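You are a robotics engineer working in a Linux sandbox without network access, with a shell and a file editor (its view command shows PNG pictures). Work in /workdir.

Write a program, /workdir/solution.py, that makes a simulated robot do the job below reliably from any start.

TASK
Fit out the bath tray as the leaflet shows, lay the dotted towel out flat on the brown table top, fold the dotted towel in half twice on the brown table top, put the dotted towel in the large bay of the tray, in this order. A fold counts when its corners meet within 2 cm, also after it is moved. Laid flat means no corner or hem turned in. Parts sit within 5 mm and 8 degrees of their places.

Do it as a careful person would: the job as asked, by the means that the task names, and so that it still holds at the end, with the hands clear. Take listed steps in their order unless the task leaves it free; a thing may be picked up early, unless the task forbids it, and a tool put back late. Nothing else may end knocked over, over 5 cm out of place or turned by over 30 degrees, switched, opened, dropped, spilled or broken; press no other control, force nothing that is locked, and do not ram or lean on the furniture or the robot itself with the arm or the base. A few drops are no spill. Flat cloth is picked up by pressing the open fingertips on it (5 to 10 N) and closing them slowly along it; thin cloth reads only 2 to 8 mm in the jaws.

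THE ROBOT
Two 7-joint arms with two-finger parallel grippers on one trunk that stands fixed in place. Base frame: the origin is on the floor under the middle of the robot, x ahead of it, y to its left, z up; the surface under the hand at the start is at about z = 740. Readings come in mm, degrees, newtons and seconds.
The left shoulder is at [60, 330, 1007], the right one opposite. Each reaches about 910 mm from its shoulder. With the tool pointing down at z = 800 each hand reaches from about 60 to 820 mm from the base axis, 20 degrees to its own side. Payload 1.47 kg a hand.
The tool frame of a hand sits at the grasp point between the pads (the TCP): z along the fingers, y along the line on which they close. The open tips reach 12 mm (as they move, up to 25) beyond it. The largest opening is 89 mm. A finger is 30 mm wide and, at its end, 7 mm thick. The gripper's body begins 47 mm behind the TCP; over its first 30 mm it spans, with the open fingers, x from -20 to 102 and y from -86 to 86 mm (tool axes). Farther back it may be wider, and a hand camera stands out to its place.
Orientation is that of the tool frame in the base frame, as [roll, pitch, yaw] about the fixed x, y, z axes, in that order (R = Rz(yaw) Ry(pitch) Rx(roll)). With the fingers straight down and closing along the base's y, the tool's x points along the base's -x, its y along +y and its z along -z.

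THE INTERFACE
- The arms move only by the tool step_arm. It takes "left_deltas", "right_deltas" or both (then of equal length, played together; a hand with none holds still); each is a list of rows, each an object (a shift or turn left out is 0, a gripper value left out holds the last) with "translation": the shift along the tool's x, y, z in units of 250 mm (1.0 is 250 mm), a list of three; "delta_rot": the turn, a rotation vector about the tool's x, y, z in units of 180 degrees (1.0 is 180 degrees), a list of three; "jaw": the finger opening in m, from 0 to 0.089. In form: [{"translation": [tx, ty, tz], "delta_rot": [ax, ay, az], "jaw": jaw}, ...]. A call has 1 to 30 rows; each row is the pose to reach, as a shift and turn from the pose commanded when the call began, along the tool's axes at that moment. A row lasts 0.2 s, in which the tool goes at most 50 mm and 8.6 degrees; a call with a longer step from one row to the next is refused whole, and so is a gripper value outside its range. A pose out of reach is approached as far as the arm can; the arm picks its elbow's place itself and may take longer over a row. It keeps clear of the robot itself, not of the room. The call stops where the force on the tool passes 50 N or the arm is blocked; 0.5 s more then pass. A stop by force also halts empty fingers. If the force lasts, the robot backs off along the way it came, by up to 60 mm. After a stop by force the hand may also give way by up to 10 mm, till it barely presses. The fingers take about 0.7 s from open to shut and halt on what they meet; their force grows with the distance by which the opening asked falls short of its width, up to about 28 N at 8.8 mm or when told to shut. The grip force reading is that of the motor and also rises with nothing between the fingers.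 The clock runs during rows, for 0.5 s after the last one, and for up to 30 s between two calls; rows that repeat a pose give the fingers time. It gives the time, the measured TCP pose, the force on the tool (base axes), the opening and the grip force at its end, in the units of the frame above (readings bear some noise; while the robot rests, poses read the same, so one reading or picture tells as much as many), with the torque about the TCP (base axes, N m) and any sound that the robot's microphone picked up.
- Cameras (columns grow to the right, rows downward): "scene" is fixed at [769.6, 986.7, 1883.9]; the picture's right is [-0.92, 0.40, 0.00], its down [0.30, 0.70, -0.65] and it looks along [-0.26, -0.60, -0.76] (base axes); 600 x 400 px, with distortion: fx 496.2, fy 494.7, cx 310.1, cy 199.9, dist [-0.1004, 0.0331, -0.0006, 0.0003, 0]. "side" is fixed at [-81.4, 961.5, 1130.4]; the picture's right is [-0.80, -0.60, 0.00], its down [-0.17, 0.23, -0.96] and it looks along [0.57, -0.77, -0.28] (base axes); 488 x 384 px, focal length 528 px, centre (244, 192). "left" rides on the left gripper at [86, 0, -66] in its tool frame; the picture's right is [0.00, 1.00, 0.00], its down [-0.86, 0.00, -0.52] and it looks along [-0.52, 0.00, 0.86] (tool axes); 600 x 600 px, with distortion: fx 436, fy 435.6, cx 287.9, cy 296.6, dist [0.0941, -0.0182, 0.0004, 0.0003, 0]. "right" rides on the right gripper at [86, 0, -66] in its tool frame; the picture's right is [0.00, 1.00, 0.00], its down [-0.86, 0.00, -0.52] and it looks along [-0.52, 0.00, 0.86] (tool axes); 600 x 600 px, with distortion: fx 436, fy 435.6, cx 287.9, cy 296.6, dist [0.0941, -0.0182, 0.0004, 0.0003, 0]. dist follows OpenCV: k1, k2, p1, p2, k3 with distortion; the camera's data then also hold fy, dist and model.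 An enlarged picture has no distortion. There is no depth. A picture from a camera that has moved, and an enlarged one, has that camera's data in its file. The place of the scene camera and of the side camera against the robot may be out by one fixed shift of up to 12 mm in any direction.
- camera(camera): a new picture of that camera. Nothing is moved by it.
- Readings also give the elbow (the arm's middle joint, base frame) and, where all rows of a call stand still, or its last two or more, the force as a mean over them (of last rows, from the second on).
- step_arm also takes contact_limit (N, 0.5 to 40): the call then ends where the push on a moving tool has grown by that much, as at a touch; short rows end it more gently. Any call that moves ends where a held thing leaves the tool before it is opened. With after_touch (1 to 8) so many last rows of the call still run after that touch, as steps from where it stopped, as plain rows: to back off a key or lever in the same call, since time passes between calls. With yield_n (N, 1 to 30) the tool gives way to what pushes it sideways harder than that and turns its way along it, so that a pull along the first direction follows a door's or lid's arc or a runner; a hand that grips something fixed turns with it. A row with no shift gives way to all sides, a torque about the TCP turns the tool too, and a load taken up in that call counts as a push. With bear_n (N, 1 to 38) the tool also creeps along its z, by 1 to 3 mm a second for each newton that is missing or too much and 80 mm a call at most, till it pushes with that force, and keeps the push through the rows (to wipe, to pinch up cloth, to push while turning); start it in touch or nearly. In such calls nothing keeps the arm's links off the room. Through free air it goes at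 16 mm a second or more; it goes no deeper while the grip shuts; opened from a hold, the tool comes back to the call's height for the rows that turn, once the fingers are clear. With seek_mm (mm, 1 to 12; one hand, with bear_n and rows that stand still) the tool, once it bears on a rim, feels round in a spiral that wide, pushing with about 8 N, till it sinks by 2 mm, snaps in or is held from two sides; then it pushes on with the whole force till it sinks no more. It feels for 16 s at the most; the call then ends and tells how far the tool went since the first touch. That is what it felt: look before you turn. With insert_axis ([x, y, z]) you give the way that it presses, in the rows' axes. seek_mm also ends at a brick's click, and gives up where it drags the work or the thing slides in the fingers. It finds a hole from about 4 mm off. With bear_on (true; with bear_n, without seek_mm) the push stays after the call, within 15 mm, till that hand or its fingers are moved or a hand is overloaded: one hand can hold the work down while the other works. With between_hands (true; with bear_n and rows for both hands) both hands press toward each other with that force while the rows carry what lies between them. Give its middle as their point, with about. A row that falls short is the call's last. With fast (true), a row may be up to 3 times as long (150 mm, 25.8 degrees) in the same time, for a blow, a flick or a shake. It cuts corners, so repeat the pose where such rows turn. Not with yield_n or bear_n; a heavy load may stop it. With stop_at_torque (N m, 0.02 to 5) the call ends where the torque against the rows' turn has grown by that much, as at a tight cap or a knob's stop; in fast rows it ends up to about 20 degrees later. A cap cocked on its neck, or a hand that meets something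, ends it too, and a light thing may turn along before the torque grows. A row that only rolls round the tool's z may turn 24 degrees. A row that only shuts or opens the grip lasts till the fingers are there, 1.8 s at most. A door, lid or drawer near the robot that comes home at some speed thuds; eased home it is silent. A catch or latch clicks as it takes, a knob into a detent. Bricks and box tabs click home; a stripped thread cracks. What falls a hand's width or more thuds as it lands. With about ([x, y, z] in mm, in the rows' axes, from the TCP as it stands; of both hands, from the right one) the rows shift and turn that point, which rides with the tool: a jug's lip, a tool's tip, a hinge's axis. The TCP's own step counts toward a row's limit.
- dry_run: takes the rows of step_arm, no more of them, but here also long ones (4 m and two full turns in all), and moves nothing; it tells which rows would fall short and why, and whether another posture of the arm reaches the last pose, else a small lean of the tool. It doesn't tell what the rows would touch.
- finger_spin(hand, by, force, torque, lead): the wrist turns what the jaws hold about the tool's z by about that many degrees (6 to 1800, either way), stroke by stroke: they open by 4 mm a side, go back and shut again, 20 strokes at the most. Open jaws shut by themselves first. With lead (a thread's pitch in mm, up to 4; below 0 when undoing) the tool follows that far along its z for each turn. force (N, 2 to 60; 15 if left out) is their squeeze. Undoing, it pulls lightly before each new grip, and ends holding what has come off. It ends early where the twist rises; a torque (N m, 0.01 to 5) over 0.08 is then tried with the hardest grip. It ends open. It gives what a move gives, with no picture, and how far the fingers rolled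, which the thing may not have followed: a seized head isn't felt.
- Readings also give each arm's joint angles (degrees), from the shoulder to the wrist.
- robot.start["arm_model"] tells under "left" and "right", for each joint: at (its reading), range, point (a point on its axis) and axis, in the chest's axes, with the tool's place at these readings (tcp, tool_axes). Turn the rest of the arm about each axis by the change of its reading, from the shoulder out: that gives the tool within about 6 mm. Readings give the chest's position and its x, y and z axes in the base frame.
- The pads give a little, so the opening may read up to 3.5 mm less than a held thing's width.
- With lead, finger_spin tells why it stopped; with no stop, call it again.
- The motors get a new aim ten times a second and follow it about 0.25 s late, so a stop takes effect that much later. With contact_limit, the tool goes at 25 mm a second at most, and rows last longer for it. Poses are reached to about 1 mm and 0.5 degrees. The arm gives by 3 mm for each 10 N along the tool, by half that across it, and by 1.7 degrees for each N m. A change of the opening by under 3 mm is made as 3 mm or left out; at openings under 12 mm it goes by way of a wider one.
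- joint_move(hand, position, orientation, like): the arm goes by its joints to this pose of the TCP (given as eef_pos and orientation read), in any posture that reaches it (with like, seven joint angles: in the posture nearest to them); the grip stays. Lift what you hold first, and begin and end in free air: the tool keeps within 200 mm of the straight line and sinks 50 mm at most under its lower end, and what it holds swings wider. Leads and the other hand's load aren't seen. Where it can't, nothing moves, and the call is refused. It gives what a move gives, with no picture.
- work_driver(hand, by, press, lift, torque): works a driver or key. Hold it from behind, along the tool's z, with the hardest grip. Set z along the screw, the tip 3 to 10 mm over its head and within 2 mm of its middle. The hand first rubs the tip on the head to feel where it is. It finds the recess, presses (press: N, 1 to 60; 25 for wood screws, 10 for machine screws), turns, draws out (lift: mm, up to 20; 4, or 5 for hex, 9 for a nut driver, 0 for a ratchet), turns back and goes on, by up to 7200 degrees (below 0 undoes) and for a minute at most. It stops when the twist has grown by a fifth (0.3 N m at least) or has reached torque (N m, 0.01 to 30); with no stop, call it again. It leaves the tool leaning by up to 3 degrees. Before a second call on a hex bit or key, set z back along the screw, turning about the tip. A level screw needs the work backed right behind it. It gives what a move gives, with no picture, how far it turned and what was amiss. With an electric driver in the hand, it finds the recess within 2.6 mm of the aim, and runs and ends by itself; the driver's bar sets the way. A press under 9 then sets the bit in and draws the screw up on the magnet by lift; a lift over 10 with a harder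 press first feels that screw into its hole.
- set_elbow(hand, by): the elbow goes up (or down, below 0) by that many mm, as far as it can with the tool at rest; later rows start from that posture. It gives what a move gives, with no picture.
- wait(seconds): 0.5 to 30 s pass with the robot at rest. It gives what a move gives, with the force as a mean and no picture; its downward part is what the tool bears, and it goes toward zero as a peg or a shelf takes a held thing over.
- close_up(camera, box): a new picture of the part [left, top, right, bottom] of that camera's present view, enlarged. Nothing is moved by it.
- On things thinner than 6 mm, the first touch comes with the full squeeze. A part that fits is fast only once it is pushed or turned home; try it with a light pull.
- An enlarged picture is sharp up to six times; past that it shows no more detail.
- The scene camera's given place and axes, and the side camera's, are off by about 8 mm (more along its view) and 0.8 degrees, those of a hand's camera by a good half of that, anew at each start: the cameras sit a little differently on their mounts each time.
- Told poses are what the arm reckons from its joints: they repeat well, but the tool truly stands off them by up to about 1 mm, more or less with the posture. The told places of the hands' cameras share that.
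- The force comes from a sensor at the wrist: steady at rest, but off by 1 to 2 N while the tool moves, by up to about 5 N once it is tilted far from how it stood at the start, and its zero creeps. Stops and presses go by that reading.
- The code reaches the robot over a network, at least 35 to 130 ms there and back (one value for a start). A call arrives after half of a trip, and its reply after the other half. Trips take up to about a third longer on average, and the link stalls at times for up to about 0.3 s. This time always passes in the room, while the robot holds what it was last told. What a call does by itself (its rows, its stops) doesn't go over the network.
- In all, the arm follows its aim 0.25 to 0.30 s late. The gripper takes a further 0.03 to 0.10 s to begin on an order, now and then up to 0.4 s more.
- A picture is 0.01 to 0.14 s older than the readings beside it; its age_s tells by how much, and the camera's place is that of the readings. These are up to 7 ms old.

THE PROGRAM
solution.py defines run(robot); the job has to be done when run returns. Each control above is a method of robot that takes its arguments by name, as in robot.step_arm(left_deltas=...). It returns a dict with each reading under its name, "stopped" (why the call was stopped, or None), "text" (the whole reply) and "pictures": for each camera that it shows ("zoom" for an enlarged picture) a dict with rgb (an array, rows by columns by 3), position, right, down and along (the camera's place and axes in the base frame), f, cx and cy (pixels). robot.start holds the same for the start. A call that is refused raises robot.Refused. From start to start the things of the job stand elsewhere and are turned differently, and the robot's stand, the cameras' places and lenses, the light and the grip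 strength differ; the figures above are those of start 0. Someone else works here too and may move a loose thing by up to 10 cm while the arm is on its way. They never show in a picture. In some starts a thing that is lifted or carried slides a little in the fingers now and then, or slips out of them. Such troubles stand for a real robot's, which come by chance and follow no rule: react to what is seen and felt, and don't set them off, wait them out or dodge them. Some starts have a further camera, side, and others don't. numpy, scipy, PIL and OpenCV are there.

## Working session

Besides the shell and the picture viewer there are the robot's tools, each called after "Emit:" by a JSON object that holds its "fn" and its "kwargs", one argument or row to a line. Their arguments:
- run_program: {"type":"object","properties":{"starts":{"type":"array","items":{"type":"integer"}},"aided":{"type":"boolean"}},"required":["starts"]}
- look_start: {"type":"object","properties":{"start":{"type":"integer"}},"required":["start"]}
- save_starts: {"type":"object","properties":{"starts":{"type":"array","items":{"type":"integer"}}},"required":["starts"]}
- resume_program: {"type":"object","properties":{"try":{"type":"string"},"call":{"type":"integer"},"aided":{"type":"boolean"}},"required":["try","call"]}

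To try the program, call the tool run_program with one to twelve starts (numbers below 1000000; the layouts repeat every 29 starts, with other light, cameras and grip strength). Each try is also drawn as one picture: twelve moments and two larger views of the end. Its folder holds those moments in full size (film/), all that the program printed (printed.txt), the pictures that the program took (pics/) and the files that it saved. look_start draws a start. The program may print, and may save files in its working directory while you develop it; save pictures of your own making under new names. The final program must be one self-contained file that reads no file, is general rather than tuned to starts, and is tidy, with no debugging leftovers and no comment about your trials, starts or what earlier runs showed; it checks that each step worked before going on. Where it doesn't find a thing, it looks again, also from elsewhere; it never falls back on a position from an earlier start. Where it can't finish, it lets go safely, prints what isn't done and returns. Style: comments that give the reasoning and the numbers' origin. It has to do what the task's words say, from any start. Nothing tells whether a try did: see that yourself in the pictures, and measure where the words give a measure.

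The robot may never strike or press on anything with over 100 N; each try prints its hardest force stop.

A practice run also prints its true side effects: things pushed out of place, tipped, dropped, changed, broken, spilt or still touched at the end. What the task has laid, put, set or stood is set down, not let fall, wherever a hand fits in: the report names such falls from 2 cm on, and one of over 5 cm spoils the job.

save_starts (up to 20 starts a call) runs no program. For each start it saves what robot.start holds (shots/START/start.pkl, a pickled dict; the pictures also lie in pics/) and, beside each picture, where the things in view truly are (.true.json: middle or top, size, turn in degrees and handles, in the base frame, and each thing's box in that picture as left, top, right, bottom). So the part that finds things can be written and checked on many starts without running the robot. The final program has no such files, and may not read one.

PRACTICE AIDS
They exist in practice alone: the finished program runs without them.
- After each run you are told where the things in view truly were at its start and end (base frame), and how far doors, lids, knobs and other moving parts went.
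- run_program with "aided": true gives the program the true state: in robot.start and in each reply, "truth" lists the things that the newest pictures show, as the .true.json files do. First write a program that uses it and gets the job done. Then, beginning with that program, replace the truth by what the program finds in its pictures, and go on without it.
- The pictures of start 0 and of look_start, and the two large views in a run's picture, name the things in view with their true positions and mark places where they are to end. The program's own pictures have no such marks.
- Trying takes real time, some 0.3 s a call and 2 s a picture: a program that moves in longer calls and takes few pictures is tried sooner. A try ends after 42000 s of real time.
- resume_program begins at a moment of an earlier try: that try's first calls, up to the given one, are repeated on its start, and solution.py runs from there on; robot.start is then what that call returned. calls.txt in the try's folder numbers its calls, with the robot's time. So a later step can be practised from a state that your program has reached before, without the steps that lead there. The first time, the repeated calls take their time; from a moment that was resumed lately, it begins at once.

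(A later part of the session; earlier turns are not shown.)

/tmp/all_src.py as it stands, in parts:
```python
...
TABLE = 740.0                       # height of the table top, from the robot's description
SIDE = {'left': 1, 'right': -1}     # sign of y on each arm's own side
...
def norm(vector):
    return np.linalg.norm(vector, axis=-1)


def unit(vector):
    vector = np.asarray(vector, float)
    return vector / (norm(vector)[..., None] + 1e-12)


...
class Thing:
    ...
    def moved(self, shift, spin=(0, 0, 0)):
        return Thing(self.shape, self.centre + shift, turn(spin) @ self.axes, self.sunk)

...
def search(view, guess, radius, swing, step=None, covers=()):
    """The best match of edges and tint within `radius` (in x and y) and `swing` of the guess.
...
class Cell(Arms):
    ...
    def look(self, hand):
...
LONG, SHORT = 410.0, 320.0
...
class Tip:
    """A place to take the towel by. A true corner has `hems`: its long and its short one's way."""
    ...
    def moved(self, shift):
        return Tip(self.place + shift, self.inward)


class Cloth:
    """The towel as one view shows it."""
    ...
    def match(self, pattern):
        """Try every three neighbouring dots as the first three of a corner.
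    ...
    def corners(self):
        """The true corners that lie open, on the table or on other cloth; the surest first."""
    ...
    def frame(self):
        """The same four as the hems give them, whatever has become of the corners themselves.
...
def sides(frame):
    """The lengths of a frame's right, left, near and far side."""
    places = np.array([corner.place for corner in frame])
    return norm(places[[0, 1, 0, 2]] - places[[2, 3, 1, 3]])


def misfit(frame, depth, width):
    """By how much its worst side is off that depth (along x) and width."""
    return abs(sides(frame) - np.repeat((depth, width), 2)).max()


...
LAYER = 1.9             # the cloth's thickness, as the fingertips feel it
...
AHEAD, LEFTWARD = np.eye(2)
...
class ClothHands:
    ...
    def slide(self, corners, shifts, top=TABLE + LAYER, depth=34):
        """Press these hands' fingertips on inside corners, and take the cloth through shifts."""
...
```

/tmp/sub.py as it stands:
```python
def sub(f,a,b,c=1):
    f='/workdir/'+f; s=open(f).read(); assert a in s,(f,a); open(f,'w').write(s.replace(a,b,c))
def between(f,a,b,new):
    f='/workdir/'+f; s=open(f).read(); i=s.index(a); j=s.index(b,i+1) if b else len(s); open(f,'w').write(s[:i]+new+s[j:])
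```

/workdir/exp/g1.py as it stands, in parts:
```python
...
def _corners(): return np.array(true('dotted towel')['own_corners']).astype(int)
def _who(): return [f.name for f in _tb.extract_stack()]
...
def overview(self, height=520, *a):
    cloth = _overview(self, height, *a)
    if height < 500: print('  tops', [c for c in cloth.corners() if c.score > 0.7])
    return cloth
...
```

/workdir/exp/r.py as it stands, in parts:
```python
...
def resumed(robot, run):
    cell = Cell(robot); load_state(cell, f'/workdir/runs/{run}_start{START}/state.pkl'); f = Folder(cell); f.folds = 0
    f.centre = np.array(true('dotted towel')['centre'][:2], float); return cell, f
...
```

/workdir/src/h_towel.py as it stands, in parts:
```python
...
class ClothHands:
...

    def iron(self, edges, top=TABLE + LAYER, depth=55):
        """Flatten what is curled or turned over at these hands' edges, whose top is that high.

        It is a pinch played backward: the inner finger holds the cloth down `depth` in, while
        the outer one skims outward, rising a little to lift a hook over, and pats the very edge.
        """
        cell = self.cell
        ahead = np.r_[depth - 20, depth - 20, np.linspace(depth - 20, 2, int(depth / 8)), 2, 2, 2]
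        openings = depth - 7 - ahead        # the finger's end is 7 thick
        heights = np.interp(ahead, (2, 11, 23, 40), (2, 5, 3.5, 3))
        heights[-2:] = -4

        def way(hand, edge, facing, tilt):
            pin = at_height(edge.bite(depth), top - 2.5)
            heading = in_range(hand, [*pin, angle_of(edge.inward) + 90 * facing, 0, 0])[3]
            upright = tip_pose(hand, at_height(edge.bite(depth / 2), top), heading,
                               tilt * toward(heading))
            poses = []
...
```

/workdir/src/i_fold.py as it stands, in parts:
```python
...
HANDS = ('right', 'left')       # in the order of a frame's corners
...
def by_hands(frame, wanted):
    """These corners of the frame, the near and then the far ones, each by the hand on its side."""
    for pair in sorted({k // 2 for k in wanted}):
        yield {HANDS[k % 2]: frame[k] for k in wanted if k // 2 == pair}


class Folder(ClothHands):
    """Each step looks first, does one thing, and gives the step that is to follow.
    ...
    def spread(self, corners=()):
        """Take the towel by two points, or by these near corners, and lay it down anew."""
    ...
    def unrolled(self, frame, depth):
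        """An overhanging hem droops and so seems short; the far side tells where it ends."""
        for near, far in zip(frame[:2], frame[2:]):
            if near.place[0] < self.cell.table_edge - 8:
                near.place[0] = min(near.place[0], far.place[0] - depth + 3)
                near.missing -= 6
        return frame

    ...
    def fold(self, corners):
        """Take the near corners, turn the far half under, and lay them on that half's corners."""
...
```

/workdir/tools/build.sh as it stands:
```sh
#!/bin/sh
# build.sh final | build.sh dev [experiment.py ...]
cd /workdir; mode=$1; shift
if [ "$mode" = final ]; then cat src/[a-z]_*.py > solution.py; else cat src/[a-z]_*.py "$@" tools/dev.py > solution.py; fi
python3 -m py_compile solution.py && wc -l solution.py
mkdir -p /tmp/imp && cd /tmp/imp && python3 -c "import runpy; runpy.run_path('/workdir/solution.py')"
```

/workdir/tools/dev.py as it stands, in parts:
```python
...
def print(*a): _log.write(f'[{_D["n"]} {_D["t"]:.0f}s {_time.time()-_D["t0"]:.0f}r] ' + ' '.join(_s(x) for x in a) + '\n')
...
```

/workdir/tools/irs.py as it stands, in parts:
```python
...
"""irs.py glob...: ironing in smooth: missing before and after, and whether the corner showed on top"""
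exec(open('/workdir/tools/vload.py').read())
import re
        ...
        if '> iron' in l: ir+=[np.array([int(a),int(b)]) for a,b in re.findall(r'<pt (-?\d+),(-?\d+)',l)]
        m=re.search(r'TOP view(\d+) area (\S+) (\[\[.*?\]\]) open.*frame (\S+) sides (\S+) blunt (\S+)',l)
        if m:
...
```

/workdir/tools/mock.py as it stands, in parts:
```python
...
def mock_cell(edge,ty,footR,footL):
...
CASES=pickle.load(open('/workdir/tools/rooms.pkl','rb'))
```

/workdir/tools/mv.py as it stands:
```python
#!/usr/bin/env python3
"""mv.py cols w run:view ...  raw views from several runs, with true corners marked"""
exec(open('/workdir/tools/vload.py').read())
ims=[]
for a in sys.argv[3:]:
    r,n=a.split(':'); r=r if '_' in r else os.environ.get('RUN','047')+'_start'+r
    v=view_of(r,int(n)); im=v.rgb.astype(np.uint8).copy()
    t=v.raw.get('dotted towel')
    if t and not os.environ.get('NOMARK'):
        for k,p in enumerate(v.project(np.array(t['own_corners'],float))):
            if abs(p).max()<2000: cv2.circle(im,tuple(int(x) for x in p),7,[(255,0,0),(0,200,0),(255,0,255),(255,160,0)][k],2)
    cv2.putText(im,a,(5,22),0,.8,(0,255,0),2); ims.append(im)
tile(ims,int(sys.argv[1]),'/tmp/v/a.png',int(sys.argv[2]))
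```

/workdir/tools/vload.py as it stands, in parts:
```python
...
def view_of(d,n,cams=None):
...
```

View /tmp/v/a.png

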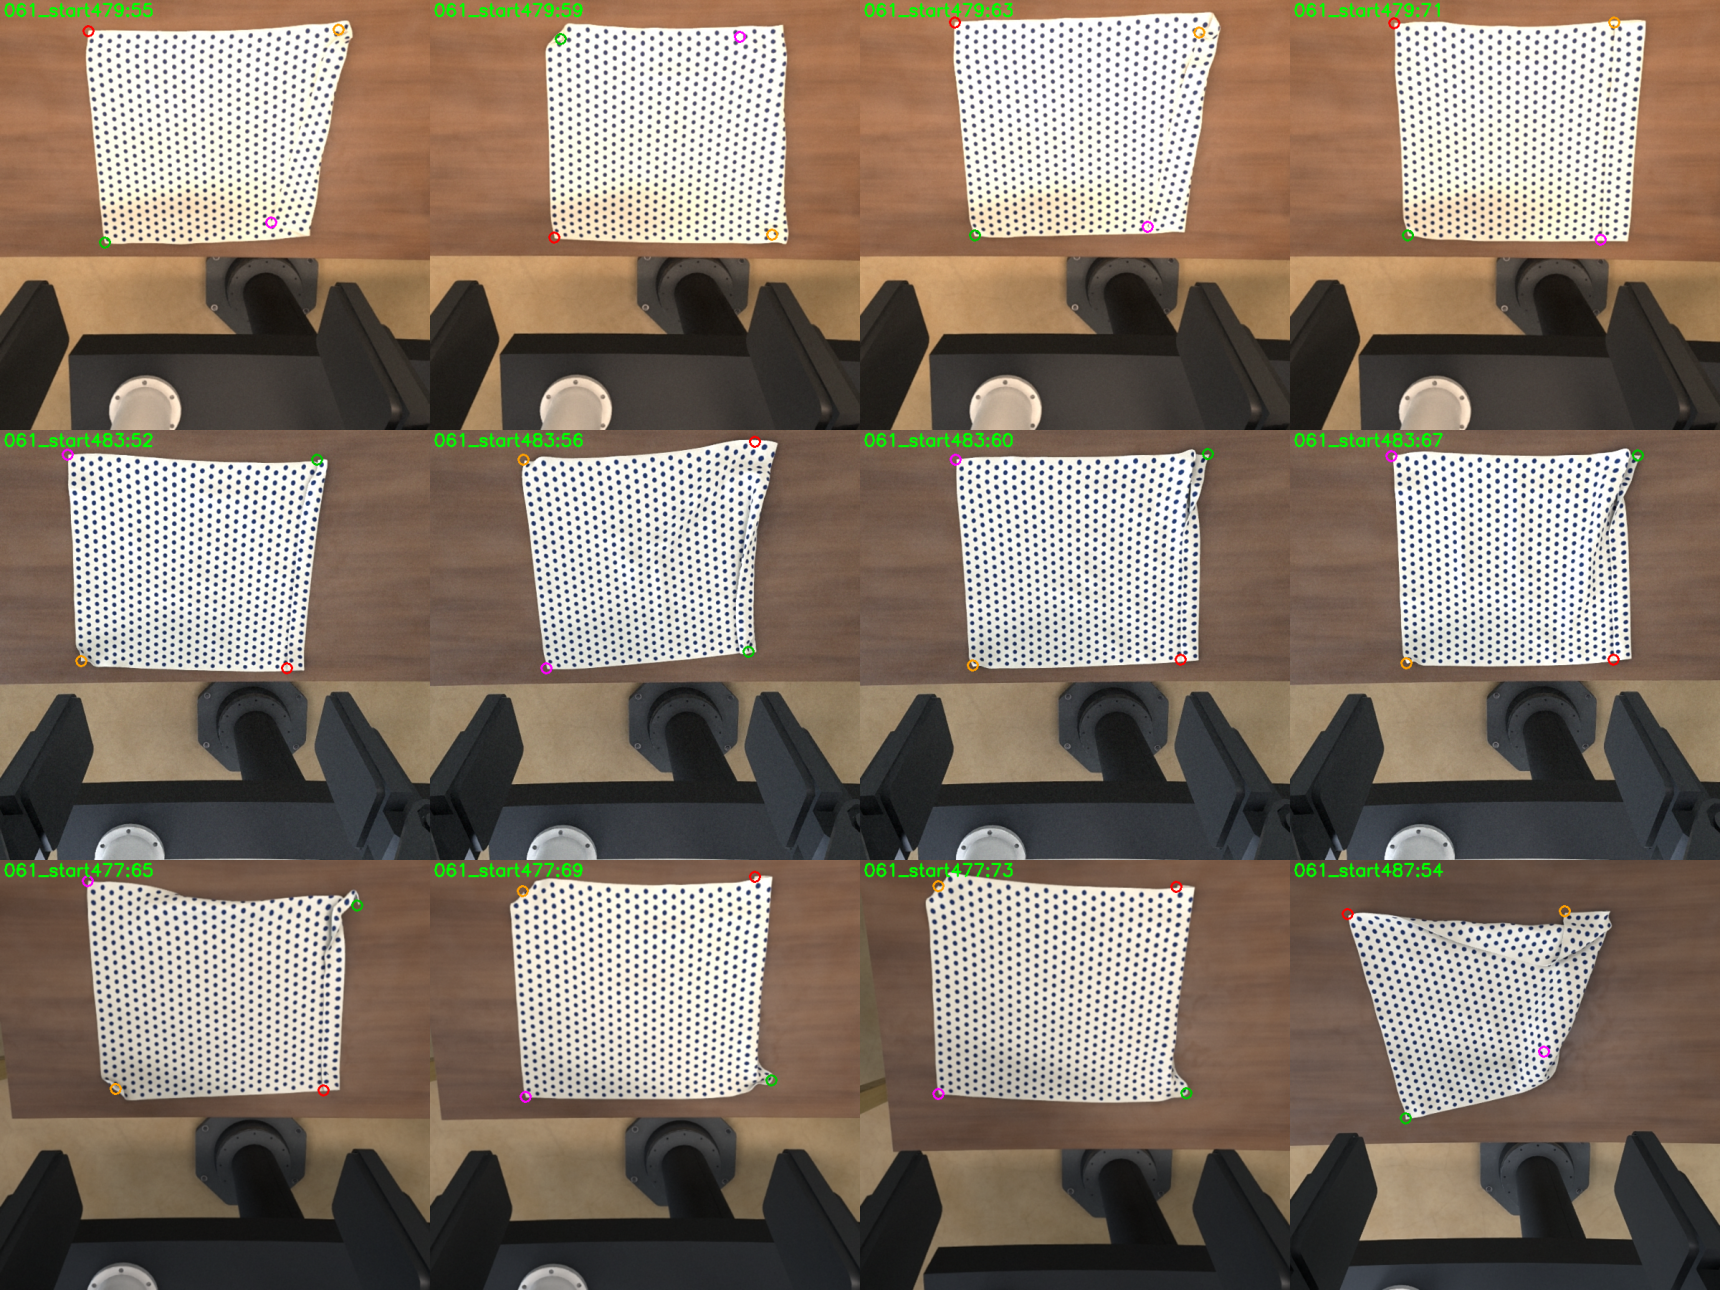

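```bash
cd /workdir; cat exp/r.py | cut -c1-220; sed -n '/^_run/,$p' tools/dev.py | cut -c1-220; grep -n "^def run" -A28 tools/dev.py | cut -c1-200; sed -n 248,253p runs/061_start483/calls.txt | cut -c1-120; grep -n "view52" runs/061_start483/log.txt | cut -c1-300
```

```text
# ---- resume experiment helpers
def resumed(robot, run):
    cell = Cell(robot); load_state(cell, f'/workdir/runs/{run}_start{START}/state.pkl'); f = Folder(cell); f.folds = 0
    f.centre = np.array(true('dotted towel')['centre'][:2], float); return cell, f
def peek(cell, tag):
    for cam in ('scene', 'left', 'right'):
        cell.call('camera', camera=cam)
        if true('dotted towel'): break
    print('PEEK', tag, _tw())
def tcorners(): return np.array(true('dotted towel')['own_corners'], float)
def stroke(cell, hand, place, inward, gap, start=60, end=-15, step=12):
    ps = [Pinch(hand, Tip(place, inward), fc, 36) for fc in (1, -1)]
    p = min(ps, key=lambda p: abs(p.pose[3] - cell.pose(hand)[3]) + 1000 * (1 - p.inward @ p.tip.inward)); h = p.pose[3]
    P = lambda d, z: tip_pose(hand, at_height(p.tip.bite(d), TABLE + z), h)
    cell.travel(hand, P(13, 120), 0); cell.look(hand)
    cell.move({hand: [P(start, 20), P(start, gap)]}); cell.move({hand: [P(end, gap)]}, step=step); cell.move({hand: [P(end, 30), P(13, 120)]}); cell.look(hand)
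def _hung(self):
    for h in self.holds: self.cell.look(h)
    self.cell.call('camera', camera='side' if 'side' in _pickle.load(open(f'/workdir/shots/{START}/start.pkl', 'rb'))['pictures'] else 'scene'); print('PEEK hung', _tw())
def closeups(f, places, z=5):
    for p in places: f.cell.look_at('left', at_height(p, TABLE + z), 200, 180, 15)
def calibrate_left(cell):
    keep = dict(cell.things); cell.look('left'); cell.look_from('left', *LOOKOUTS['left'][0]); shapes = [k for k in (DISH, SOAP, GREEN, ORANGE) if true(k)]
    for k in shapes: cell.things[k] = Thing(k, true(k)['centre'], turn(UP * (true(k)['yaw'] + 90)))
    cell.calibrate('left', cell.circle_over('left', cell.things[DISH].centre, 290), shapes); cell.things = keep; print('PEEK mount', str(cell.cameras['left'].mount.round(3).tolist())); save_state(cell)
def pk(cell, tag):
    for cam in ('side', 'scene'):
        try: pic = cell.call('camera', camera=cam)['pictures'][cam]
        except Trouble: continue
        t = true('dotted towel')
        if t:
            d = np.array(t['centre']) - pic['position']; u, v = (pic['f'] * (d @ pic[k]) / (d @ pic['along']) + pic[c] for k, c in (('right', 'cx'), ('down', 'cy'))); r = pic['f'] * ZOOM / norm(d); H, W = pic['rgb'].shap
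            try: z = cell.call('close_up', camera=cam, box=[int(max(u - r, 0)), int(max(v - r, 0)), int(min(u + r, W)), int(min(v + r, H))])['pictures']['zoom']['rgb']
            except Trouble: continue
            cv2.imwrite(f'z_{tag}_{cam}.png', z[..., ::-1]); return
ZOOM = 220
def old_trail(hand, end, way, drop, heading, base=TABLE, thick=8, extra=60):
    marks = [(drop + extra + 25, drop + 30), (drop * .8 + extra * .6, .8 * drop), (0.42 * drop + extra * .3, 0.38 * drop), (25, thick + 14), (0, thick)]
    return [tip_pose(hand, at_height(end - back * way, base + h), heading) for back, h in marks]
def touch(cell, hand, pose):
    cell.glide({hand: shifted(pose, -4 * UP)}, step=3.5, contact_limit=3)
    p = lifted_to(pose, cell.place(hand)[2] + 0.3 * max(cell.force(hand)[2], 0)); print('PEEK touch', p[2] - tip_length(cell.opening(hand)) - TABLE); return p
def near_heading(cell, hand, point, angle, period=180):
    hs = [in_range(hand, [*at_height(point, TABLE), angle + k, 0, 0]) for k in range(0, 360, period)]
    ok = [p for p in hs if abs(wrist_roll(hand, p)) < 155 and clearance(shifted(p, 25 * UP), 40, cell.obstacles()) > 5] or hs
    return min((p[3] for p in ok), key=lambda h: abs(h - cell.pose(hand)[3]))
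def tug(cell, pts, by):
    line = unit(pts['left'] - pts['right']); P = {}
    for h in SIDE:
        P[h] = tip_pose(h, at_height(pts[h], TABLE), near_heading(cell, h, pts[h], angle_of(line), 90)); cell.travel(h, shifted(P[h], 60 * UP), 0)
    cell.move({h: shifted(P[h], 12 * UP) for h in SIDE})
    P = {h: shifted(touch(cell, h, P[h]), -2 * UP) for h in SIDE}
    cell.move({h: [shifted(P[h], [*line * SIDE[h] * d / 2, z]) for d, z in ((0, 0), (0, 0), (by, 0), (by, 0), (by, 0), (by - 6, 0), (by - 6, 0), (by - 6, 8), (by - 6, 16))] for h in SIDE}, step=9)
    cell.move({h: shifted(cell.pose(h), 70 * UP) for h in SIDE})
def iron(cell, hand, tip, start=52, press=1.8):
    h = near_heading(cell, hand, tip.place, angle_of(tip.inward) + 90); P = tip_pose(hand, at_height(tip.bite(start), TABLE), h)
    cell.travel(hand, shifted(P, 60 * UP), 0); cell.move({hand: shifted(P, 12 * UP)}); P = shifted(touch(cell, hand, P), -press * UP)
    ops = np.r_[0, np.arange(12, 61, 12), 60]
    cell.play({hand: [shifted(P, [*-tip.inward * o / 2, tip_length(o) - tip_length(0)]) for o in ops]}, ops)
    cell.move({hand: shifted(cell.pose(hand), 110 * UP)}); cell.look(hand)
def pats(cell, spots, height):
    ways = {h: [tip_pose(h, at_height(p, height + z), cell.pose(h)[3]) for p in ps for z in (35, 8, 0, 0, 35)] for h, ps in spots.items()}
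    cell.move(ways, opening=0)
def pin_stroke(cell, hand, tip, pin, press=0.4):
    o = OTHER[hand]; P = {}
    for h, pt in ((o, pin), (hand, tip.bite(55))):
        P[h] = tip_pose(h, at_height(pt, TABLE), near_heading(cell, h, pt, angle_of(tip.inward) + 90)); cell.travel(h, shifted(P[h], 60 * UP), 0)
    cell.move({h: shifted(P[h], 12 * UP) for h in SIDE})
    P = {h: touch(cell, h, P[h]) for h in SIDE}; cell.look(hand)
    for out in (25, 40, 70):
        cell.move({o: [shifted(P[o], -3.5 * UP)], hand: [shifted(P[hand], [*-tip.inward * out, -press])]}, step=7); cell.look(hand)
    cell.move({h: shifted(cell.pose(h), 70 * UP) for h in SIDE}); cell.look(hand); peek(cell, 'stroked')
_run = run
def run(robot):
    _D['truth'] = robot.start.get('truth'); _D['t0'] = _time.time()
    try: _run(robot)
    except Exception: print(_tb.format_exc()); _sys.stdout.write('EXC\n')
    print('END')
83:def run(robot):
84-    _D['truth'] = robot.start.get('truth'); _D['t0'] = _time.time()
85-    try: _run(robot)
86-    except Exception: print(_tb.format_exc()); _sys.stdout.write('EXC\n')
87-    print('END')
248 544.4 s joint_move
249 549.5 s step_arm
250 549.6 s camera
251 553.6 s step_arm
252 554.8 s step_arm
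253 558.4 s step_arm
498:[250 550s 1184r]   look left view52
499:[250 550s 1185r] TOP view52 area 0.944 [[416,51,754],[733,20,746],[743,388,741],[432,394,752]] open 0.92 top 757.0  frame [[410,24],[424,404],[730,6],[745,387]] sides [320,322,380,382] blunt [0,9,2,3] tips [<C- 743,386 a-136 s1.00 f1.0>,<pt 734,6 a136 s0.21 f1.0>,<pt 411,20 a48 s0.20 f1.0>,<pt 4
```

```bash
cd /workdir; cat > /tmp/t2.py <<'EOF'
exec(open('/workdir/tools/vload.py').read())
import re
# nearly flat states of the recent batches: slacks, matched corners, and where the true corners are relative to the frame
for d in sorted(glob.glob('/workdir/runs/06[01]_*')+glob.glob('/workdir/runs/059_*')):
    last=''; seen=None
    for l in open(d+'/log.txt'):
        m=re.match(r'\[\d+ \d+s \d+r\] > (smooth|spread|fold|fold_again|unfold|stow|inspect|pick_up)\b',l)
        if m: last=m[1]
        m=re.search(r'TOP view(\d+) area (\S+) (\[\[.*?\]\]) open',l)
        if not(m and last=='smooth' and 0.78<float(m[2])<0.975): continue
        v=view_of(d.split('/')[-1],int(m[1])); c=np.array(eval(m[3]),float)
        cl=Cloth(v,c.mean(0),330,TABLE+LAYER+1); F=cl.frame(); sl=[SHORT,SHORT,LONG,LONG]-sides(F); C=cl.corners()
        mt=[int(min([norm(x.place-f.place) for x in C]+[99])) for f in F]
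        tr=[c[norm(c[:,:2]-f.place).argmin()] for f in F]
        print(d[-12:].replace('start',''),m[1],m[2],'slack',sl.astype(int).tolist(),'miss',[int(f.missing) for f in F],'match',mt,'true',' '.join('%d,%d,%d'%(*((t[:2]-f.place)*np.sign(f.inward)),t[2]-740) for t,f in zip(tr,F)))
EOF
python3 /tmp/t2.py 2>&1 | sed 's/, /,/g' | cut -c1-150
```

```text
059_437 54 0.926 slack [-6,31,4,-8] miss [1,3,40,0] match [2,4,51,6] true -1,0,6 3,-1,1 63,39,6 -6,25,35
059_443 54 0.926 slack [27,-10,0,11] miss [0,1,4,8] match [1,4,27,10] true 0,0,4 0,0,5 30,-2,7 6,3,2
059_443 55 0.936 slack [28,-3,0,9] miss [0,2,3,3] match [1,4,27,4] true 0,0,4 0,0,6 31,-2,6 0,1,1
059_457 79 0.956 slack [39,14,2,0] miss [16,6,22,0] match [27,5,56,7] true 28,23,9 4,7,2 -7,33,6 -12,3,1
059_457 80 0.964 slack [16,12,3,7] miss [12,6,2,0] match [15,4,21,12] true 23,18,16 4,7,2 16,21,9 -9,3,1
059_457 81 0.961 slack [19,12,5,8] miss [10,7,2,0] match [25,5,19,12] true 21,15,16 4,7,2 15,21,9 -10,3,1
059_462 66 0.937 slack [-2,-4,42,19] miss [1,3,0,2] match [1,17,1,8] true -1,0,6 5,44,1 2,3,8 18,-2,1
059_462 69 0.934 slack [-5,3,25,43] miss [2,3,13,1] match [2,25,52,3] true 0,2,1 10,14,21 12,14,12 4,42,3
059_462 70 0.937 slack [-6,3,25,45] miss [2,3,7,1] match [1,25,4,3] true 1,2,1 10,15,21 7,8,6 4,42,3
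060_470 99 0.823 slack [15,1,91,-4] miss [2,5,61,1] match [28,1,65,8] true 0,71,10 0,4,1 27,63,8 2,-6,5
060_471 112 0.864 slack [-1,60,0,27] miss [0,32,9,7] match [5,44,6,45] true -1,-2,1 24,40,23 8,10,11 23,-29,10
060_472 206 0.919 slack [57,-6,0,3] miss [1,1,1,5] match [0,5,29,5] true 1,1,8 -2,-3,1 40,3,3 3,1,1
060_474 108 0.923 slack [-4,45,-1,4] miss [6,0,5,0] match [3,2,4,4] true 7,9,12 2,2,13 3,6,8 29,21,6
060_475 110 0.839 slack [-15,83,5,2] miss [2,9,11,7] match [2,9,11,42] true 2,1,1 5,10,8 15,11,18 81,9,15
060_475 120 0.926 slack [0,24,-2,65] miss [4,12,13,0] match [2,13,14,58] true 1,3,1 9,11,7 11,12,13 -13,-38,6
061_477 65 0.878 slack [32,-7,25,41] miss [1,25,1,4] match [33,99,99,3] true -1,24,10 22,24,22 19,-13,25 5,3,8
061_477 69 0.926 slack [6,-3,21,36] miss [13,1,0,26] match [15,2,12,29] true 24,-6,25 -1,0,1 -4,24,3 17,16,1
061_477 71 0.946 slack [6,-4,11,28] miss [3,1,1,23] match [10,2,10,25] true 13,-3,22 -2,0,1 -4,22,2 16,16,1
061_477 73 0.946 slack [6,-3,9,27] miss [4,1,1,23] match [13,2,10,26] true 13,0,22 -2,0,1 -4,22,2 17,15,1
061_479 55 0.889 slack [0,2,71,20] miss [0,0,6,6] match [6,2,54,5] true 21,60,2 -1,0,1 12,23,11 0,6,1
061_479 59 0.905 slack [-4,-2,22,68] miss [0,3,0,22] match [21,2,6,16] true 15,28,14 0,3,1 12,57,1 25,24,14
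061_479 63 0.911 slack [-1,-1,62,20] miss [0,5,12,4] match [45,4,28,3] true 6,54,3 1,4,1 27,33,11 0,4,1
061_479 67 0.885 slack [-3,-2,37,64] miss [0,3,0,6] match [10,2,12,7] true -1,43,4 0,3,1 1,57,1 7,8,14
061_479 71 0.912 slack [-5,-2,39,48] miss [1,5,1,3] match [3,4,3,3] true -1,44,3 1,4,1 4,43,6 4,1,6
061_483 52 0.944 slack [0,-1,30,28] miss [0,8,2,3] match [31,17,25,2] true 5,26,14 7,10,12 -3,13,6 2,0,1
061_483 53 0.946 slack [0,0,29,27] miss [0,5,1,3] match [30,5,25,2] true 5,27,14 4,5,7 -2,14,6 2,0,1
061_483 56 0.879 slack [0,-6,59,29] miss [2,3,9,8] match [16,2,12,50] true -1,7,7 1,0,1 6,31,1 3,6,4
061_483 60 0.924 slack [4,-1,26,43] miss [0,4,3,3] match [33,4,9,3] true 0,25,3 4,5,8 6,-4,12 0,0,1
061_483 63 0.890 slack [0,-4,56,25] miss [2,2,6,8] match [24,2,21,51] true 2,0,14 0,1,1 6,29,1 4,8,5
061_483 67 0.905 slack [2,-3,26,64] miss [1,5,1,4] match [33,6,20,4] true 0,26,3 3,5,9 10,-11,11 5,-3,1
061_483 71 0.938 slack [3,-2,28,33] miss [0,1,0,12] match [24,2,13,26] true 0,27,4 1,0,1 -8,22,1 11,11,12
061_483 73 0.951 slack [2,-4,25,26] miss [2,2,0,2] match [21,2,12,3] true -1,25,2 0,0,1 -7,22,1 6,7,17
061_483 74 0.942 slack [4,-3,27,25] miss [2,2,2,1] match [21,2,15,1] true -1,25,2 1,0,1 -8,27,1 3,0,5
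061_487 58 0.846 slack [-26,-42,87,136] miss [4,3,8,1] match [17,3,55,15] true -5,0,-23 2,0,1 -9,7,1 -40,10,15
```

```bash
cd /workdir; cat > /tmp/e3.py <<'EOF'
exec(open('/workdir/tools/sub.py').read())
F='src/i_fold.py'
between(F,'    def smooth(self):','    # Folding ---','''    def iron_hems(self, frame, slacks):
        """Stroke both short hems outward, as a crease between two rows of dots looks like a hem.

        A turned hem gapes most in its middle, and that lifts the rest of it.
        """
        for share in (0.5, 0.06, 0.94):
            width, edges = np.interp(share, (0, 1), slacks), {}
            for hand, near, far in zip(HANDS, frame[:2], frame[2:]):
                place, outward = near.place + share * (far.place - near.place), SIDE[hand] * LEFTWARD
                edges[hand] = Tip(place + min(width, 55 - width) * outward, -outward)
            self.iron(edges, depth=95)

    def smooth(self):
        """See to hems and corners and pull out wrinkles; fold the towel once it lies flat."""
        cloth, done = self.overview(), self.touch_ups
        frame, share = self.unrolled(cloth.frame(), SHORT), cloth.area / (LONG * SHORT)
        turned_in = [k for k in range(4) if frame[k].missing > 7.5]
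        slacks = [SHORT, SHORT, LONG, LONG] - sides(frame)
        if (slacks > [50, 50, 75, 75]).any() or share < 0.86:
            return self.unfold if misfit(frame, SHORT / 2, LONG) < 30 else self.spread
        if slacks[2:].max() > 18 and done.count('hems') < 2:
            done.append('hems')
            self.iron_hems(frame, slacks[2:])
        elif turned_in and all(done.count(k) < 2 for k in turned_in):
            done += turned_in
            for corners in by_hands(frame, turned_in):
                # A flap's tip lies twice as far in as its crease. A stroke begins 40 behind it,
                # and the jaws make it 95 long at most.
                ends = {hand: corner.moved(max(2 * corner.missing - 55, 0) * corner.inward)
                        for hand, corner in corners.items()}
                deepest = max(corner.missing for corner in corners.values())
                self.iron(ends, depth=np.clip(40 + 2 * deepest, 55, 95))
        elif turned_in or slacks.max() > 18 or share < 0.95:
            # What strokes don't bring out is tucked under; taken by its near hem, it turns over.
            return self.spread(frame[:2])
        elif slacks[2:].max() > 10 and done.count('tug') < 3:
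            done.append('tug')
            right, left = frame[:2] if slacks[2] > slacks[3] else frame[2:]
            # 10 mm past taut and back, so that the cloth does not snap back.
            pulls = np.outer(slacks[2:].max() + [10, 3], unit(left.place - right.place)) / 2
            self.slide({'right': right, 'left': left}, {'right': -pulls, 'left': pulls})
        else:
            return self.fold(frame[:2])
        return self.smooth

''')
EOF
python3 /tmp/e3.py; cat > exp/c1.py <<'EOF'

LIMIT, PICS, START = 900, 0, 483
_iron = Folder.iron
def iron(self, edges, *a, **k):
    _iron(self, edges, *a, **k)
    if 'iron_hems' in _who(): self.cell.look('right'); print('PEEK stroked', _corners())
Folder.iron = iron
def run(robot):
    cell, f = resumed(robot, '061')
    for _ in range(2): f.smooth()
    f.overview()
EOF
sh tools/build.sh dev exp/r.py exp/g1.py exp/c1.py; grep -n "def load_state" -A8 tools/dev.py | cut -c1-200; grep -n "def save_state" -A4 tools/dev.py | cut -c1-200; grep -n "save_state(" tools/dev.py | cut -c1-160; grep -n "LIMIT" tools/dev.py | cut -c1-160
cat > /tmp/t3.py <<'EOF'
exec(open('/workdir/tools/mock.py').read())
for k,case in CASES.items():
    r,c=mock_cell(*case); f=Folder(c); r.towel=(f.corner+[-160,218],0.5,(320,384)); n=[0]; _p=c.play
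    def play(paths,op,**kw):
        if sys._getframe(1).f_code.co_name=='iron': n[0]+=len(paths)
        return _p(paths,op,**kw)
    c.play=play; t=r.t
    try: f.smooth()
    except Trouble as e: print('TROUBLE',e)
    print(k,n[0],round(r.t-t),r.log[:1],end='; ')
EOF
python3 /tmp/t3.py
```

```text
3151 solution.py
56:def load_state(cell, f):
57-    s = _pickle.load(open(f, 'rb')); by = {k.name: k for k in _NAMES.values()}
58-    for h, (m, t) in s['cams'].items(): cell.cameras[h].mount, cell.cameras[h].table_tones = m, t
59-    cell.things = {by[n]: Thing(by[n], *v) for n, v in s['things'].items()}; cell.leaflet, cell.heap, cell.table_edge = s['leaflet'], s['heap'], s['edge']
60-_wrap(Arms, 'call', _called, True); _wrap(Cell, 'look', _looked, True)
61-_wrap(Cell, 'recheck', lambda s, r, v, k: print('  recheck', r, s.things[k], _tr(k)), True)
62-_wrap(Cell, 'matches', lambda s, r, v, k, rests: print('  matches', k, r[:4], _tr(k)), True)
63-_wrap(Cell, 'examine', lambda s, r, k, p: print('  examined', k, s.things.get(k), _tr(k)))
64-_wrap(Cell, 'survey', lambda s, r: (save_state(s), print('surveyed', {h: c.mount for h, c in s.cameras.items()}, 'edge', s.table_edge, 'leaflet', s.leaflet[[0, 29], :2], *[f'\n      {_s(t)} {_tr(k)
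54:def save_state(cell):
55-    _pickle.dump(dict(cams={h: (c.mount, c.table_tones) for h, c in cell.cameras.items()}, things={k.name: (t.centre, t.axes) for k, t in cell.things.items()}, leaflet=cell.leaflet, heap=cell.heap,
56-def load_state(cell, f):
57-    s = _pickle.load(open(f, 'rb')); by = {k.name: k for k in _NAMES.values()}
58-    for h, (m, t) in s['cams'].items(): cell.cameras[h].mount, cell.cameras[h].table_tones = m, t
54:def save_state(cell):
64:_wrap(Cell, 'survey', lambda s, r: (save_state(s), print('surveyed', {h: c.mount for h, c in s.cameras.items()}, 'edge', s.table_edge, 'leaflet', s.leaflet[[
67:_wrap(Fitter, 'fit_out', lambda s, r: (save_state(s.cell), print('FITTED')), True)
79:_wrap(Folder, 'find_room', lambda s, r: (save_state(s.cell), print('ROOM', r, r - [s.cell.table_edge + SHORT, s.cell.things[TRAY].centre[1] + 143])), True)
38:    if _time.time() - _D['t0'] > globals().get('LIMIT', 900): raise RuntimeError('dev time limit')
0 6 36 []; 1 6 36 []; 2 6 45 []; 3 6 37 []; 4 6 39 []; 7 6 39 []; 9 6 37 []; 10 6 41 []; 14 6 39 []; 16 6 41 []; 17 6 37 []; 20 6 39 []; 21 6 40 []; 22 6 40 []; 23 6 43 []; 24 6 41 []; 26 6 39 []; 
```

Emit:
{"fn": "resume_program", "kwargs": {
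  "try": "061_start483",
  "call": 250,
  "aided": true
}}

```text
start 483: the program ran to its end; ended at 652 s after 45 calls; force stops 0; side effects: none; picture: runs/062_start483/film.png
truly, at the start (base frame, mm): bottle stand middle [560.0, 264.0, 765.0], turned 62.0 degrees; small shampoo bottle middle [463.0, 110.0, 785.0], turned -75.0 degrees; small conditioner bottle middle [756.0, 428.0, 785.0], turned -168.0 degrees; small body wash bottle middle [446.0, 312.0, 785.0], turned 171.0 degrees; blue soap dish middle [697.0, 240.0, 765.0], turned -165.0 degrees; yuzu soap middle [610.0, 385.0, 753.0], turned -116.0 degrees; dotted towel middle [615.0, 30.0, 760.0], its own corners [[628.0, 36.0, 741.0], [725.0, -12.0, 747.0], [557.0, 1.0, 755.0], [442.0, 10.0, 742.0]], 24% lying open; brown table top top [740.0, -100.0, 740.0], turned -90.0 degrees; large bay of the tray top [575.0, -430.0, 746.0], turned -90.0 degrees; cypress bath tray middle [575.0, -400.0, 761.0], turned -90.0 degrees; folded blue t-shirt middle [572.0, 975.0, 771.0], turned -89.0 degrees; folded blue t-shirt middle [575.0, 980.0, 750.0], turned -91.0 degrees
truly, at the end (base frame, mm): bottle stand middle [624.0, -292.0, 771.0], turned 90.0 degrees; small shampoo bottle middle [672.0, -292.0, 791.0], turned -117.0 degrees; small conditioner bottle middle [624.0, -292.0, 791.0], turned 177.0 degrees; small body wash bottle middle [575.0, -292.0, 791.0], turned 153.0 degrees; blue soap dish middle [498.0, -292.0, 771.0], turned -90.0 degrees; yuzu soap middle [499.0, -293.0, 801.0], turned -90.0 degrees; dotted towel middle [583.0, 186.0, 741.0], its own corners [[423.0, -17.0, 749.0], [737.0, -7.0, 757.0], [747.0, 386.0, 741.0], [435.0, 393.0, 746.0]], 98%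 lying open; brown table top top [740.0, -100.0, 740.0], turned -90.0 degrees; large bay of the tray top [576.0, -429.0, 746.0], turned -90.0 degrees; cypress bath tray middle [577.0, -399.0, 761.0], turned -90.0 degrees
```

```bash
cd /workdir; grep -E "PEEK|TOP view|> iron|> smooth|> slide|Error|EXC" runs/062_start483/log.txt | cut -c1-200; ls runs/062_start483/views | tr '\n' ' '
```

```text
[0 0s 0r] > smooth
[2 552s 3r] TOP view0 area 0.945 [[416,51,754],[733,20,746],[743,388,741],[432,394,752]] open 0.92 top 757.0  frame [[410,24],[424,404],[730,6],[746,387]] sides [321,322,380,382] blunt [0,10,2,3] tips
[2 552s 3r] > iron {right:<pt 570,-11 a90 s1.00 f1.0>,left:<pt 585,422 a-90 s1.00 f1.0>} {depth:95}
[8 569s 30r] PEEK stroked [[417,51,754],[733,20,746],[745,387,741],[434,394,752]]
[8 569s 30r] > iron {right:<pt 429,-3 a90 s1.00 f1.0>,left:<pt 443,429 a-90 s1.00 f1.0>} {depth:95}
[14 580s 52r] PEEK stroked [[414,44,744],[732,21,744],[745,387,741],[432,401,747]]
[14 580s 52r] > iron {right:<pt 710,-20 a90 s1.00 f1.0>,left:<pt 726,415 a-90 s1.00 f1.0>} {depth:95}
[20 593s 72r] PEEK stroked [[414,45,744],[734,21,745],[746,386,741],[432,401,747]]
[20 593s 72r] > smooth
[24 603s 80r] TOP view4 area 0.946 [[414,45,744],[734,21,745],[746,386,741],[432,401,747]] open 0.93 top 756.0  frame [[411,23],[428,403],[730,5],[747,386]] sides [320,320,381,381] blunt [0,3,1,3] tip
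[24 603s 80r] > iron {right:<pt 571,-13 a90 s1.00 f1.0>,left:<pt 587,421 a-90 s1.00 f1.0>} {depth:95}
[30 620s 107r] PEEK stroked [[415,45,744],[733,21,745],[747,386,741],[432,401,747]]
[30 620s 107r] > iron {right:<pt 430,-5 a90 s1.00 f1.0>,left:<pt 447,428 a-90 s1.00 f1.0>} {depth:95}
[36 633s 130r] PEEK stroked [[414,42,743],[733,22,743],[747,387,741],[432,400,746]]
[36 633s 130r] > iron {right:<pt 711,-20 a90 s1.00 f1.0>,left:<pt 728,413 a-90 s1.00 f1.0>} {depth:95}
[42 645s 152r] PEEK stroked [[423,-17,749],[737,-7,757],[747,386,741],[435,393,746]]
[45 652s 159r] TOP view8 area 1.023 [[423,-17,749],[737,-7,757],[747,386,741],[435,393,746]] open 0.98 top 757.0  frame [[421,-18],[431,396],[741,-26],[750,385]] sides [321,319,413,411] blunt [1,3,10,
0.pkl 1.pkl 2.pkl 3.pkl 4.pkl 5.pkl 6.pkl 7.pkl 8.pkl 
```

```bash
cd /workdir; python3 tools/mv.py 4 380 062_start483:1 062_start483:2 062_start483:3 062_start483:4 062_start483:5 062_start483:6 062_start483:7 062_start483:8 2>&1 | tail -3; sed -n '/> iron/,/PEEK/p' runs/062_start483/log.txt | head -14 | cut -c1-220
```

```text
[2 552s 3r] > iron {right:<pt 570,-11 a90 s1.00 f1.0>,left:<pt 585,422 a-90 s1.00 f1.0>} {depth:95}
[3 558s 8r]   . step_ r21 [571.0,79.5,819.6,-180.1,-0.1,-8.0] F[-0.2,0.1,0.5] w12.8 g0 q[20,57,38,64,-38,76,57]
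[4 562s 11r]   . step_ l13 [585.0,329.4,817.7,180.3,0.2,7.8] F[0.0,0.1,0.2] w13.1 g0 q[-7,22,10,114,-17,45,15]
[5 563s 14r]   . step_ l2 [584.7,329.9,773.2,179.7,-0.1,8.2] F[0.0,-0.1,0.0] w13.1 g0 q[-6,28,9,115,-20,40,17] r2 [568.8,81.5,771.2,-180.1,-0.1,-8.0] F[-0.3,0.0,0.2] w12.8 g0 q[19,61,38,65,-41,72,59]
[6 568s 28r]   . step_ l18 [584.4,369.8,765.7,180.1,-0.1,-1.7] F[-0.5,-0.4,0.3] w85.8 g0 q[-20,29,16,115,-10,38,2] r18 [569.9,38.9,765.5,-179.8,-0.1,1.8] F[-0.3,-0.2,-0.1] w86.4 g0 q[5,54,42,86,-39,55,57]
[7 569s 29r]   . step_ l2 [585.6,370.5,846.4,180.1,0.0,-2.1] F[-0.2,-0.1,0.1] w85.8 g0 q[-22,20,18,113,-6,48,-1] r2 [570.1,40.9,847.4,-180.3,0.3,2.0] F[0.0,0.0,0.4] w86.4 g0 q[2,47,47,84,-35,63,56]
[8 569s 30r]   look right view1
[8 569s 30r] PEEK stroked [[417,51,754],[733,20,746],[745,387,741],[434,394,752]]
[8 569s 30r] > iron {right:<pt 429,-3 a90 s1.00 f1.0>,left:<pt 443,429 a-90 s1.00 f1.0>} {depth:95}
[9 572s 32r]   . step_ r6 [427.7,90.2,819.0,-179.8,0.0,-8.1] F[-0.1,-0.2,0.5] w13.1 g0 q[13,41,47,97,-37,65,73]
[10 574s 33r]   . step_ l4 [443.2,337.1,817.5,180.1,0.2,8.1] F[0.2,-0.3,-0.1] w12.5 g0 q[-17,-1,19,146,-14,36,13]
[11 575s 35r]   . step_ l2 [443.7,335.5,772.9,180.1,0.1,8.1] F[0.0,-0.1,0.2] w12.5 g0 q[-17,7,18,146,-22,29,20] r2 [428.9,89.3,772.8,-179.8,-0.1,-8.1] F[-0.1,0.1,0.2] w13.1 g0 q[15,45,43,97,-40,61,75]
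[12 580s 50r]   . step_ l18 [443.2,377.1,766.0,179.9,-0.2,-1.8] F[-0.3,-0.1,0.1] w85.8 g0 q[-29,9,20,146,-3,26,-6] r18 [428.9,48.9,766.0,-180.3,0.0,1.9] F[-0.1,0.2,0.0] w85.8 g0 q[1,39,47,114,-40,43,72]
[13 580s 51r]   . step_ l2 [444.0,377.3,846.2,179.9,-0.0,-1.8] F[-0.2,0.1,0.1] w85.8 g0 q[-29,-5,22,144,5,41,-12] r2 [429.1,49.1,846.7,-179.8,-0.0,1.8] F[0.3,-0.8,0.1] w85.1 g0 q[-6,32,57,113,-32,52,67]
```

View /tmp/v/a.png

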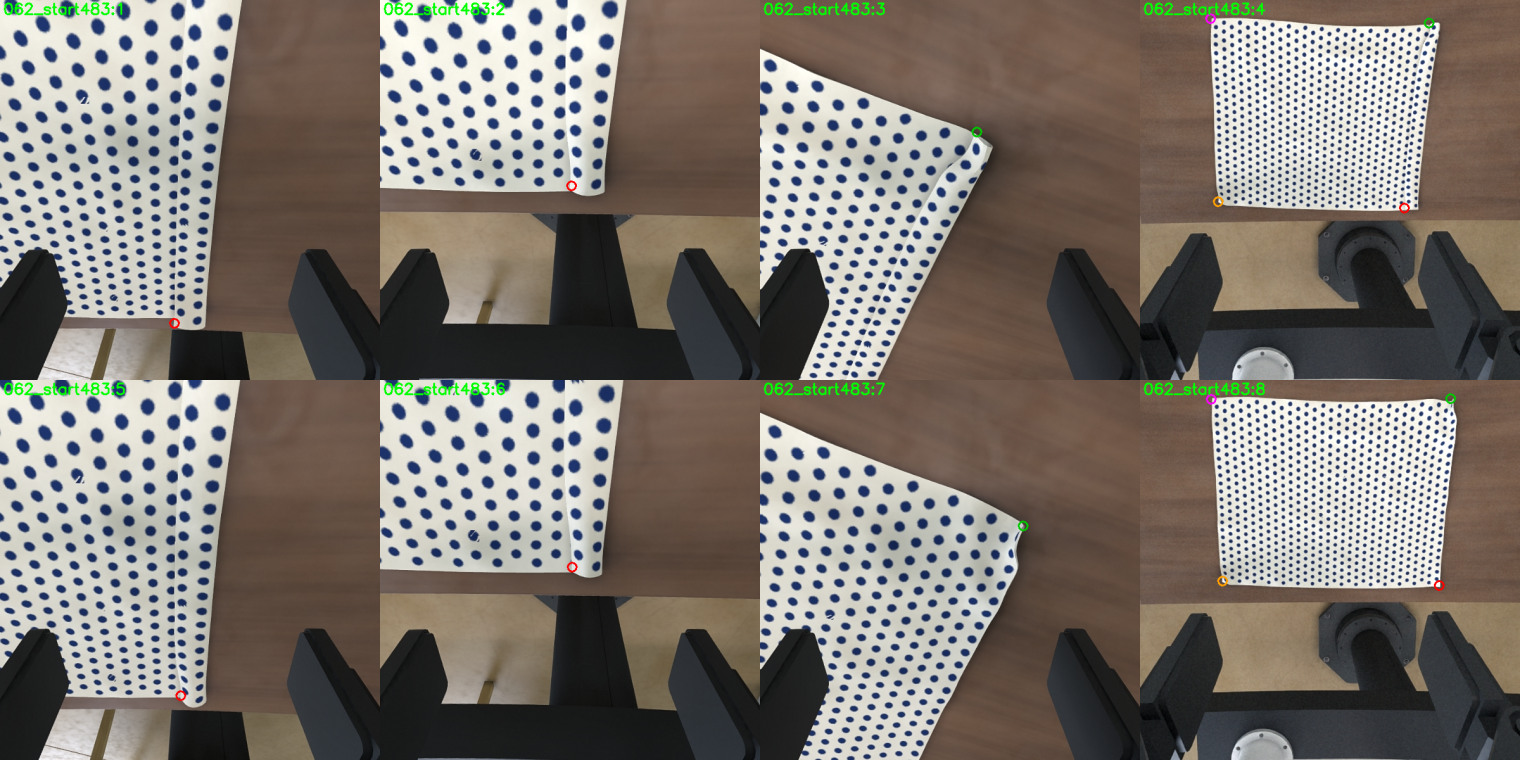

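```bash
cd /workdir; python3 - <<'EOF'
exec(open('/workdir/tools/sub.py').read())
sub('src/h_towel.py',"def iron(self, edges, top=TABLE + LAYER, depth=55):","def iron(self, edges, top=TABLE + LAYER, depth=55, skim=3):")
sub('src/h_towel.py',"(2, 5, 3.5, 3))","(2, 5, 3.5, skim))")
EOF
cat > exp/c2.py <<'EOF'

LIMIT, PICS, START = 400, 0, 483
def hem_stroke(f, frame, share, skim, w=29):
    place = frame[0].place + share * (frame[2].place - frame[0].place)
    f.iron({'right': Tip(place - min(w, 55 - w) * LEFTWARD, LEFTWARD)}, depth=95, skim=skim)
    f.cell.look('right'); c = _corners(); print('PEEK stroked', share, skim, c); return c[0, 1] < 10 and c[1, 1] < 10
def run(robot):
    cell, f = resumed(robot, '061')
    frame = f.overview().frame()
    for share, skim in TRIALS:
        if hem_stroke(f, frame, share, skim): break
EOF
echo 'TRIALS = [(0.5, 0), (0.5, -1.5), (0.06, 0), (0.94, 0)]' > exp/c2t.py; sh tools/build.sh dev exp/r.py exp/g1.py exp/c2.py exp/c2t.py
```

```text
3152 solution.py
```

Emit:
{"fn": "resume_program", "kwargs": {
  "try": "061_start483",
  "call": 250,
  "aided": true
}}

```text
start 483: the program ran to its end; ended at 565 s after 7 calls; force stops 0; side effects: none; picture: runs/063_start483/film.png
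truly, at the start (base frame, mm): bottle stand middle [560.0, 264.0, 765.0], turned 62.0 degrees; small shampoo bottle middle [463.0, 110.0, 785.0], turned -75.0 degrees; small conditioner bottle middle [756.0, 428.0, 785.0], turned -168.0 degrees; small body wash bottle middle [446.0, 312.0, 785.0], turned 171.0 degrees; blue soap dish middle [697.0, 240.0, 765.0], turned -165.0 degrees; yuzu soap middle [610.0, 385.0, 753.0], turned -116.0 degrees; dotted towel middle [615.0, 30.0, 760.0], its own corners [[628.0, 36.0, 741.0], [725.0, -12.0, 747.0], [557.0, 1.0, 755.0], [442.0, 10.0, 742.0]], 24% lying open; brown table top top [740.0, -100.0, 740.0], turned -90.0 degrees; large bay of the tray top [575.0, -430.0, 746.0], turned -90.0 degrees; cypress bath tray middle [575.0, -400.0, 761.0], turned -90.0 degrees; folded blue t-shirt middle [572.0, 975.0, 771.0], turned -89.0 degrees; folded blue t-shirt middle [575.0, 980.0, 750.0], turned -91.0 degrees
truly, at the end (base frame, mm): bottle stand middle [624.0, -292.0, 771.0], turned 90.0 degrees; small shampoo bottle middle [672.0, -292.0, 791.0], turned -117.0 degrees; small conditioner bottle middle [624.0, -292.0, 791.0], turned 177.0 degrees; small body wash bottle middle [575.0, -292.0, 791.0], turned 153.0 degrees; blue soap dish middle [498.0, -292.0, 771.0], turned -90.0 degrees; yuzu soap middle [499.0, -293.0, 801.0], turned -90.0 degrees; dotted towel middle [576.0, 192.0, 741.0], its own corners [[414.0, -9.0, 745.0], [726.0, -1.0, 760.0], [743.0, 388.0, 741.0], [432.0, 394.0, 752.0]], 98% lying open; brown table top top [740.0, -100.0, 740.0], turned -90.0 degrees; large bay of the tray top [576.0, -429.0, 746.0], turned -90.0 degrees; leaflet middle [927.0, -47.0, 873.0], turned -96.0 degrees;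 cypress bath tray middle [577.0, -399.0, 761.0], turned -90.0 degrees
```

```bash
cd /workdir; grep -E "PEEK|Error|EXC" $(ls -d runs/*_start483 | tail -1)/log.txt | cut -c1-200
```

```text
[7 565s 29r] PEEK stroked 0.5 0 [[414,-9,745],[726,-1,760],[743,388,741],[432,394,752]]
```

```bash
cd /workdir; cat > /tmp/e4.py <<'EOF'
exec(open('/workdir/tools/sub.py').read())
F='src/i_fold.py'
between(F,'    def iron_hems(self, frame, slacks):','    def smooth(self):','''    def iron_hems(self, frame, slacks):
        """Stroke both short hems outward, as a crease between two rows of dots looks like a hem.

        A turned hem lies down on the cloth with its edge, so the finger has to graze the cloth.
        Caught at one place, in the middle or else where it is widest, all of it rolls open.
        """
        tried = self.touch_ups.count('hems')
        self.touch_ups.append('hems')
        share = 0.5 + 0.4 * np.sign(slacks[1] - slacks[0]) * (tried % 2)
        width, edges = np.interp(share, (0, 1), slacks), {}
        for hand, near, far in zip(HANDS, frame[:2], frame[2:]):
            place, outward = near.place + share * (far.place - near.place), SIDE[hand] * LEFTWARD
            edges[hand] = Tip(place + min(width, 55 - width) * outward, -outward)
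        self.iron(edges, depth=95, skim=-0.5 * tried)

''')
sub(F,'''        if slacks[2:].max() > 18 and done.count('hems') < 2:
            done.append('hems')
''','''        if slacks[2:].max() > 18 and done.count('hems') < 3:
''')
sub('src/h_towel.py','''        the outer one skims outward, rising a little to lift a hook over, and pats the very edge.
''','''        the outer one skims outward that high over it, rises a little to lift a hook over, and
        pats the very edge.
''')
EOF
python3 /tmp/e4.py; cat > exp/c3.py <<'EOF'

LIMIT, PICS, START = 720, 0, 483
def _stop(self, *a): raise RuntimeError('dev reached fold')
Folder.fold = _stop
def run(robot):
    cell, f = resumed(robot, '061')
    step = f.spread(f.overview().frame()[:2])
    for _ in range(14): step = step()
EOF
sh tools/build.sh dev exp/r.py exp/g1.py exp/c3.py
```

```text
3151 solution.py
```

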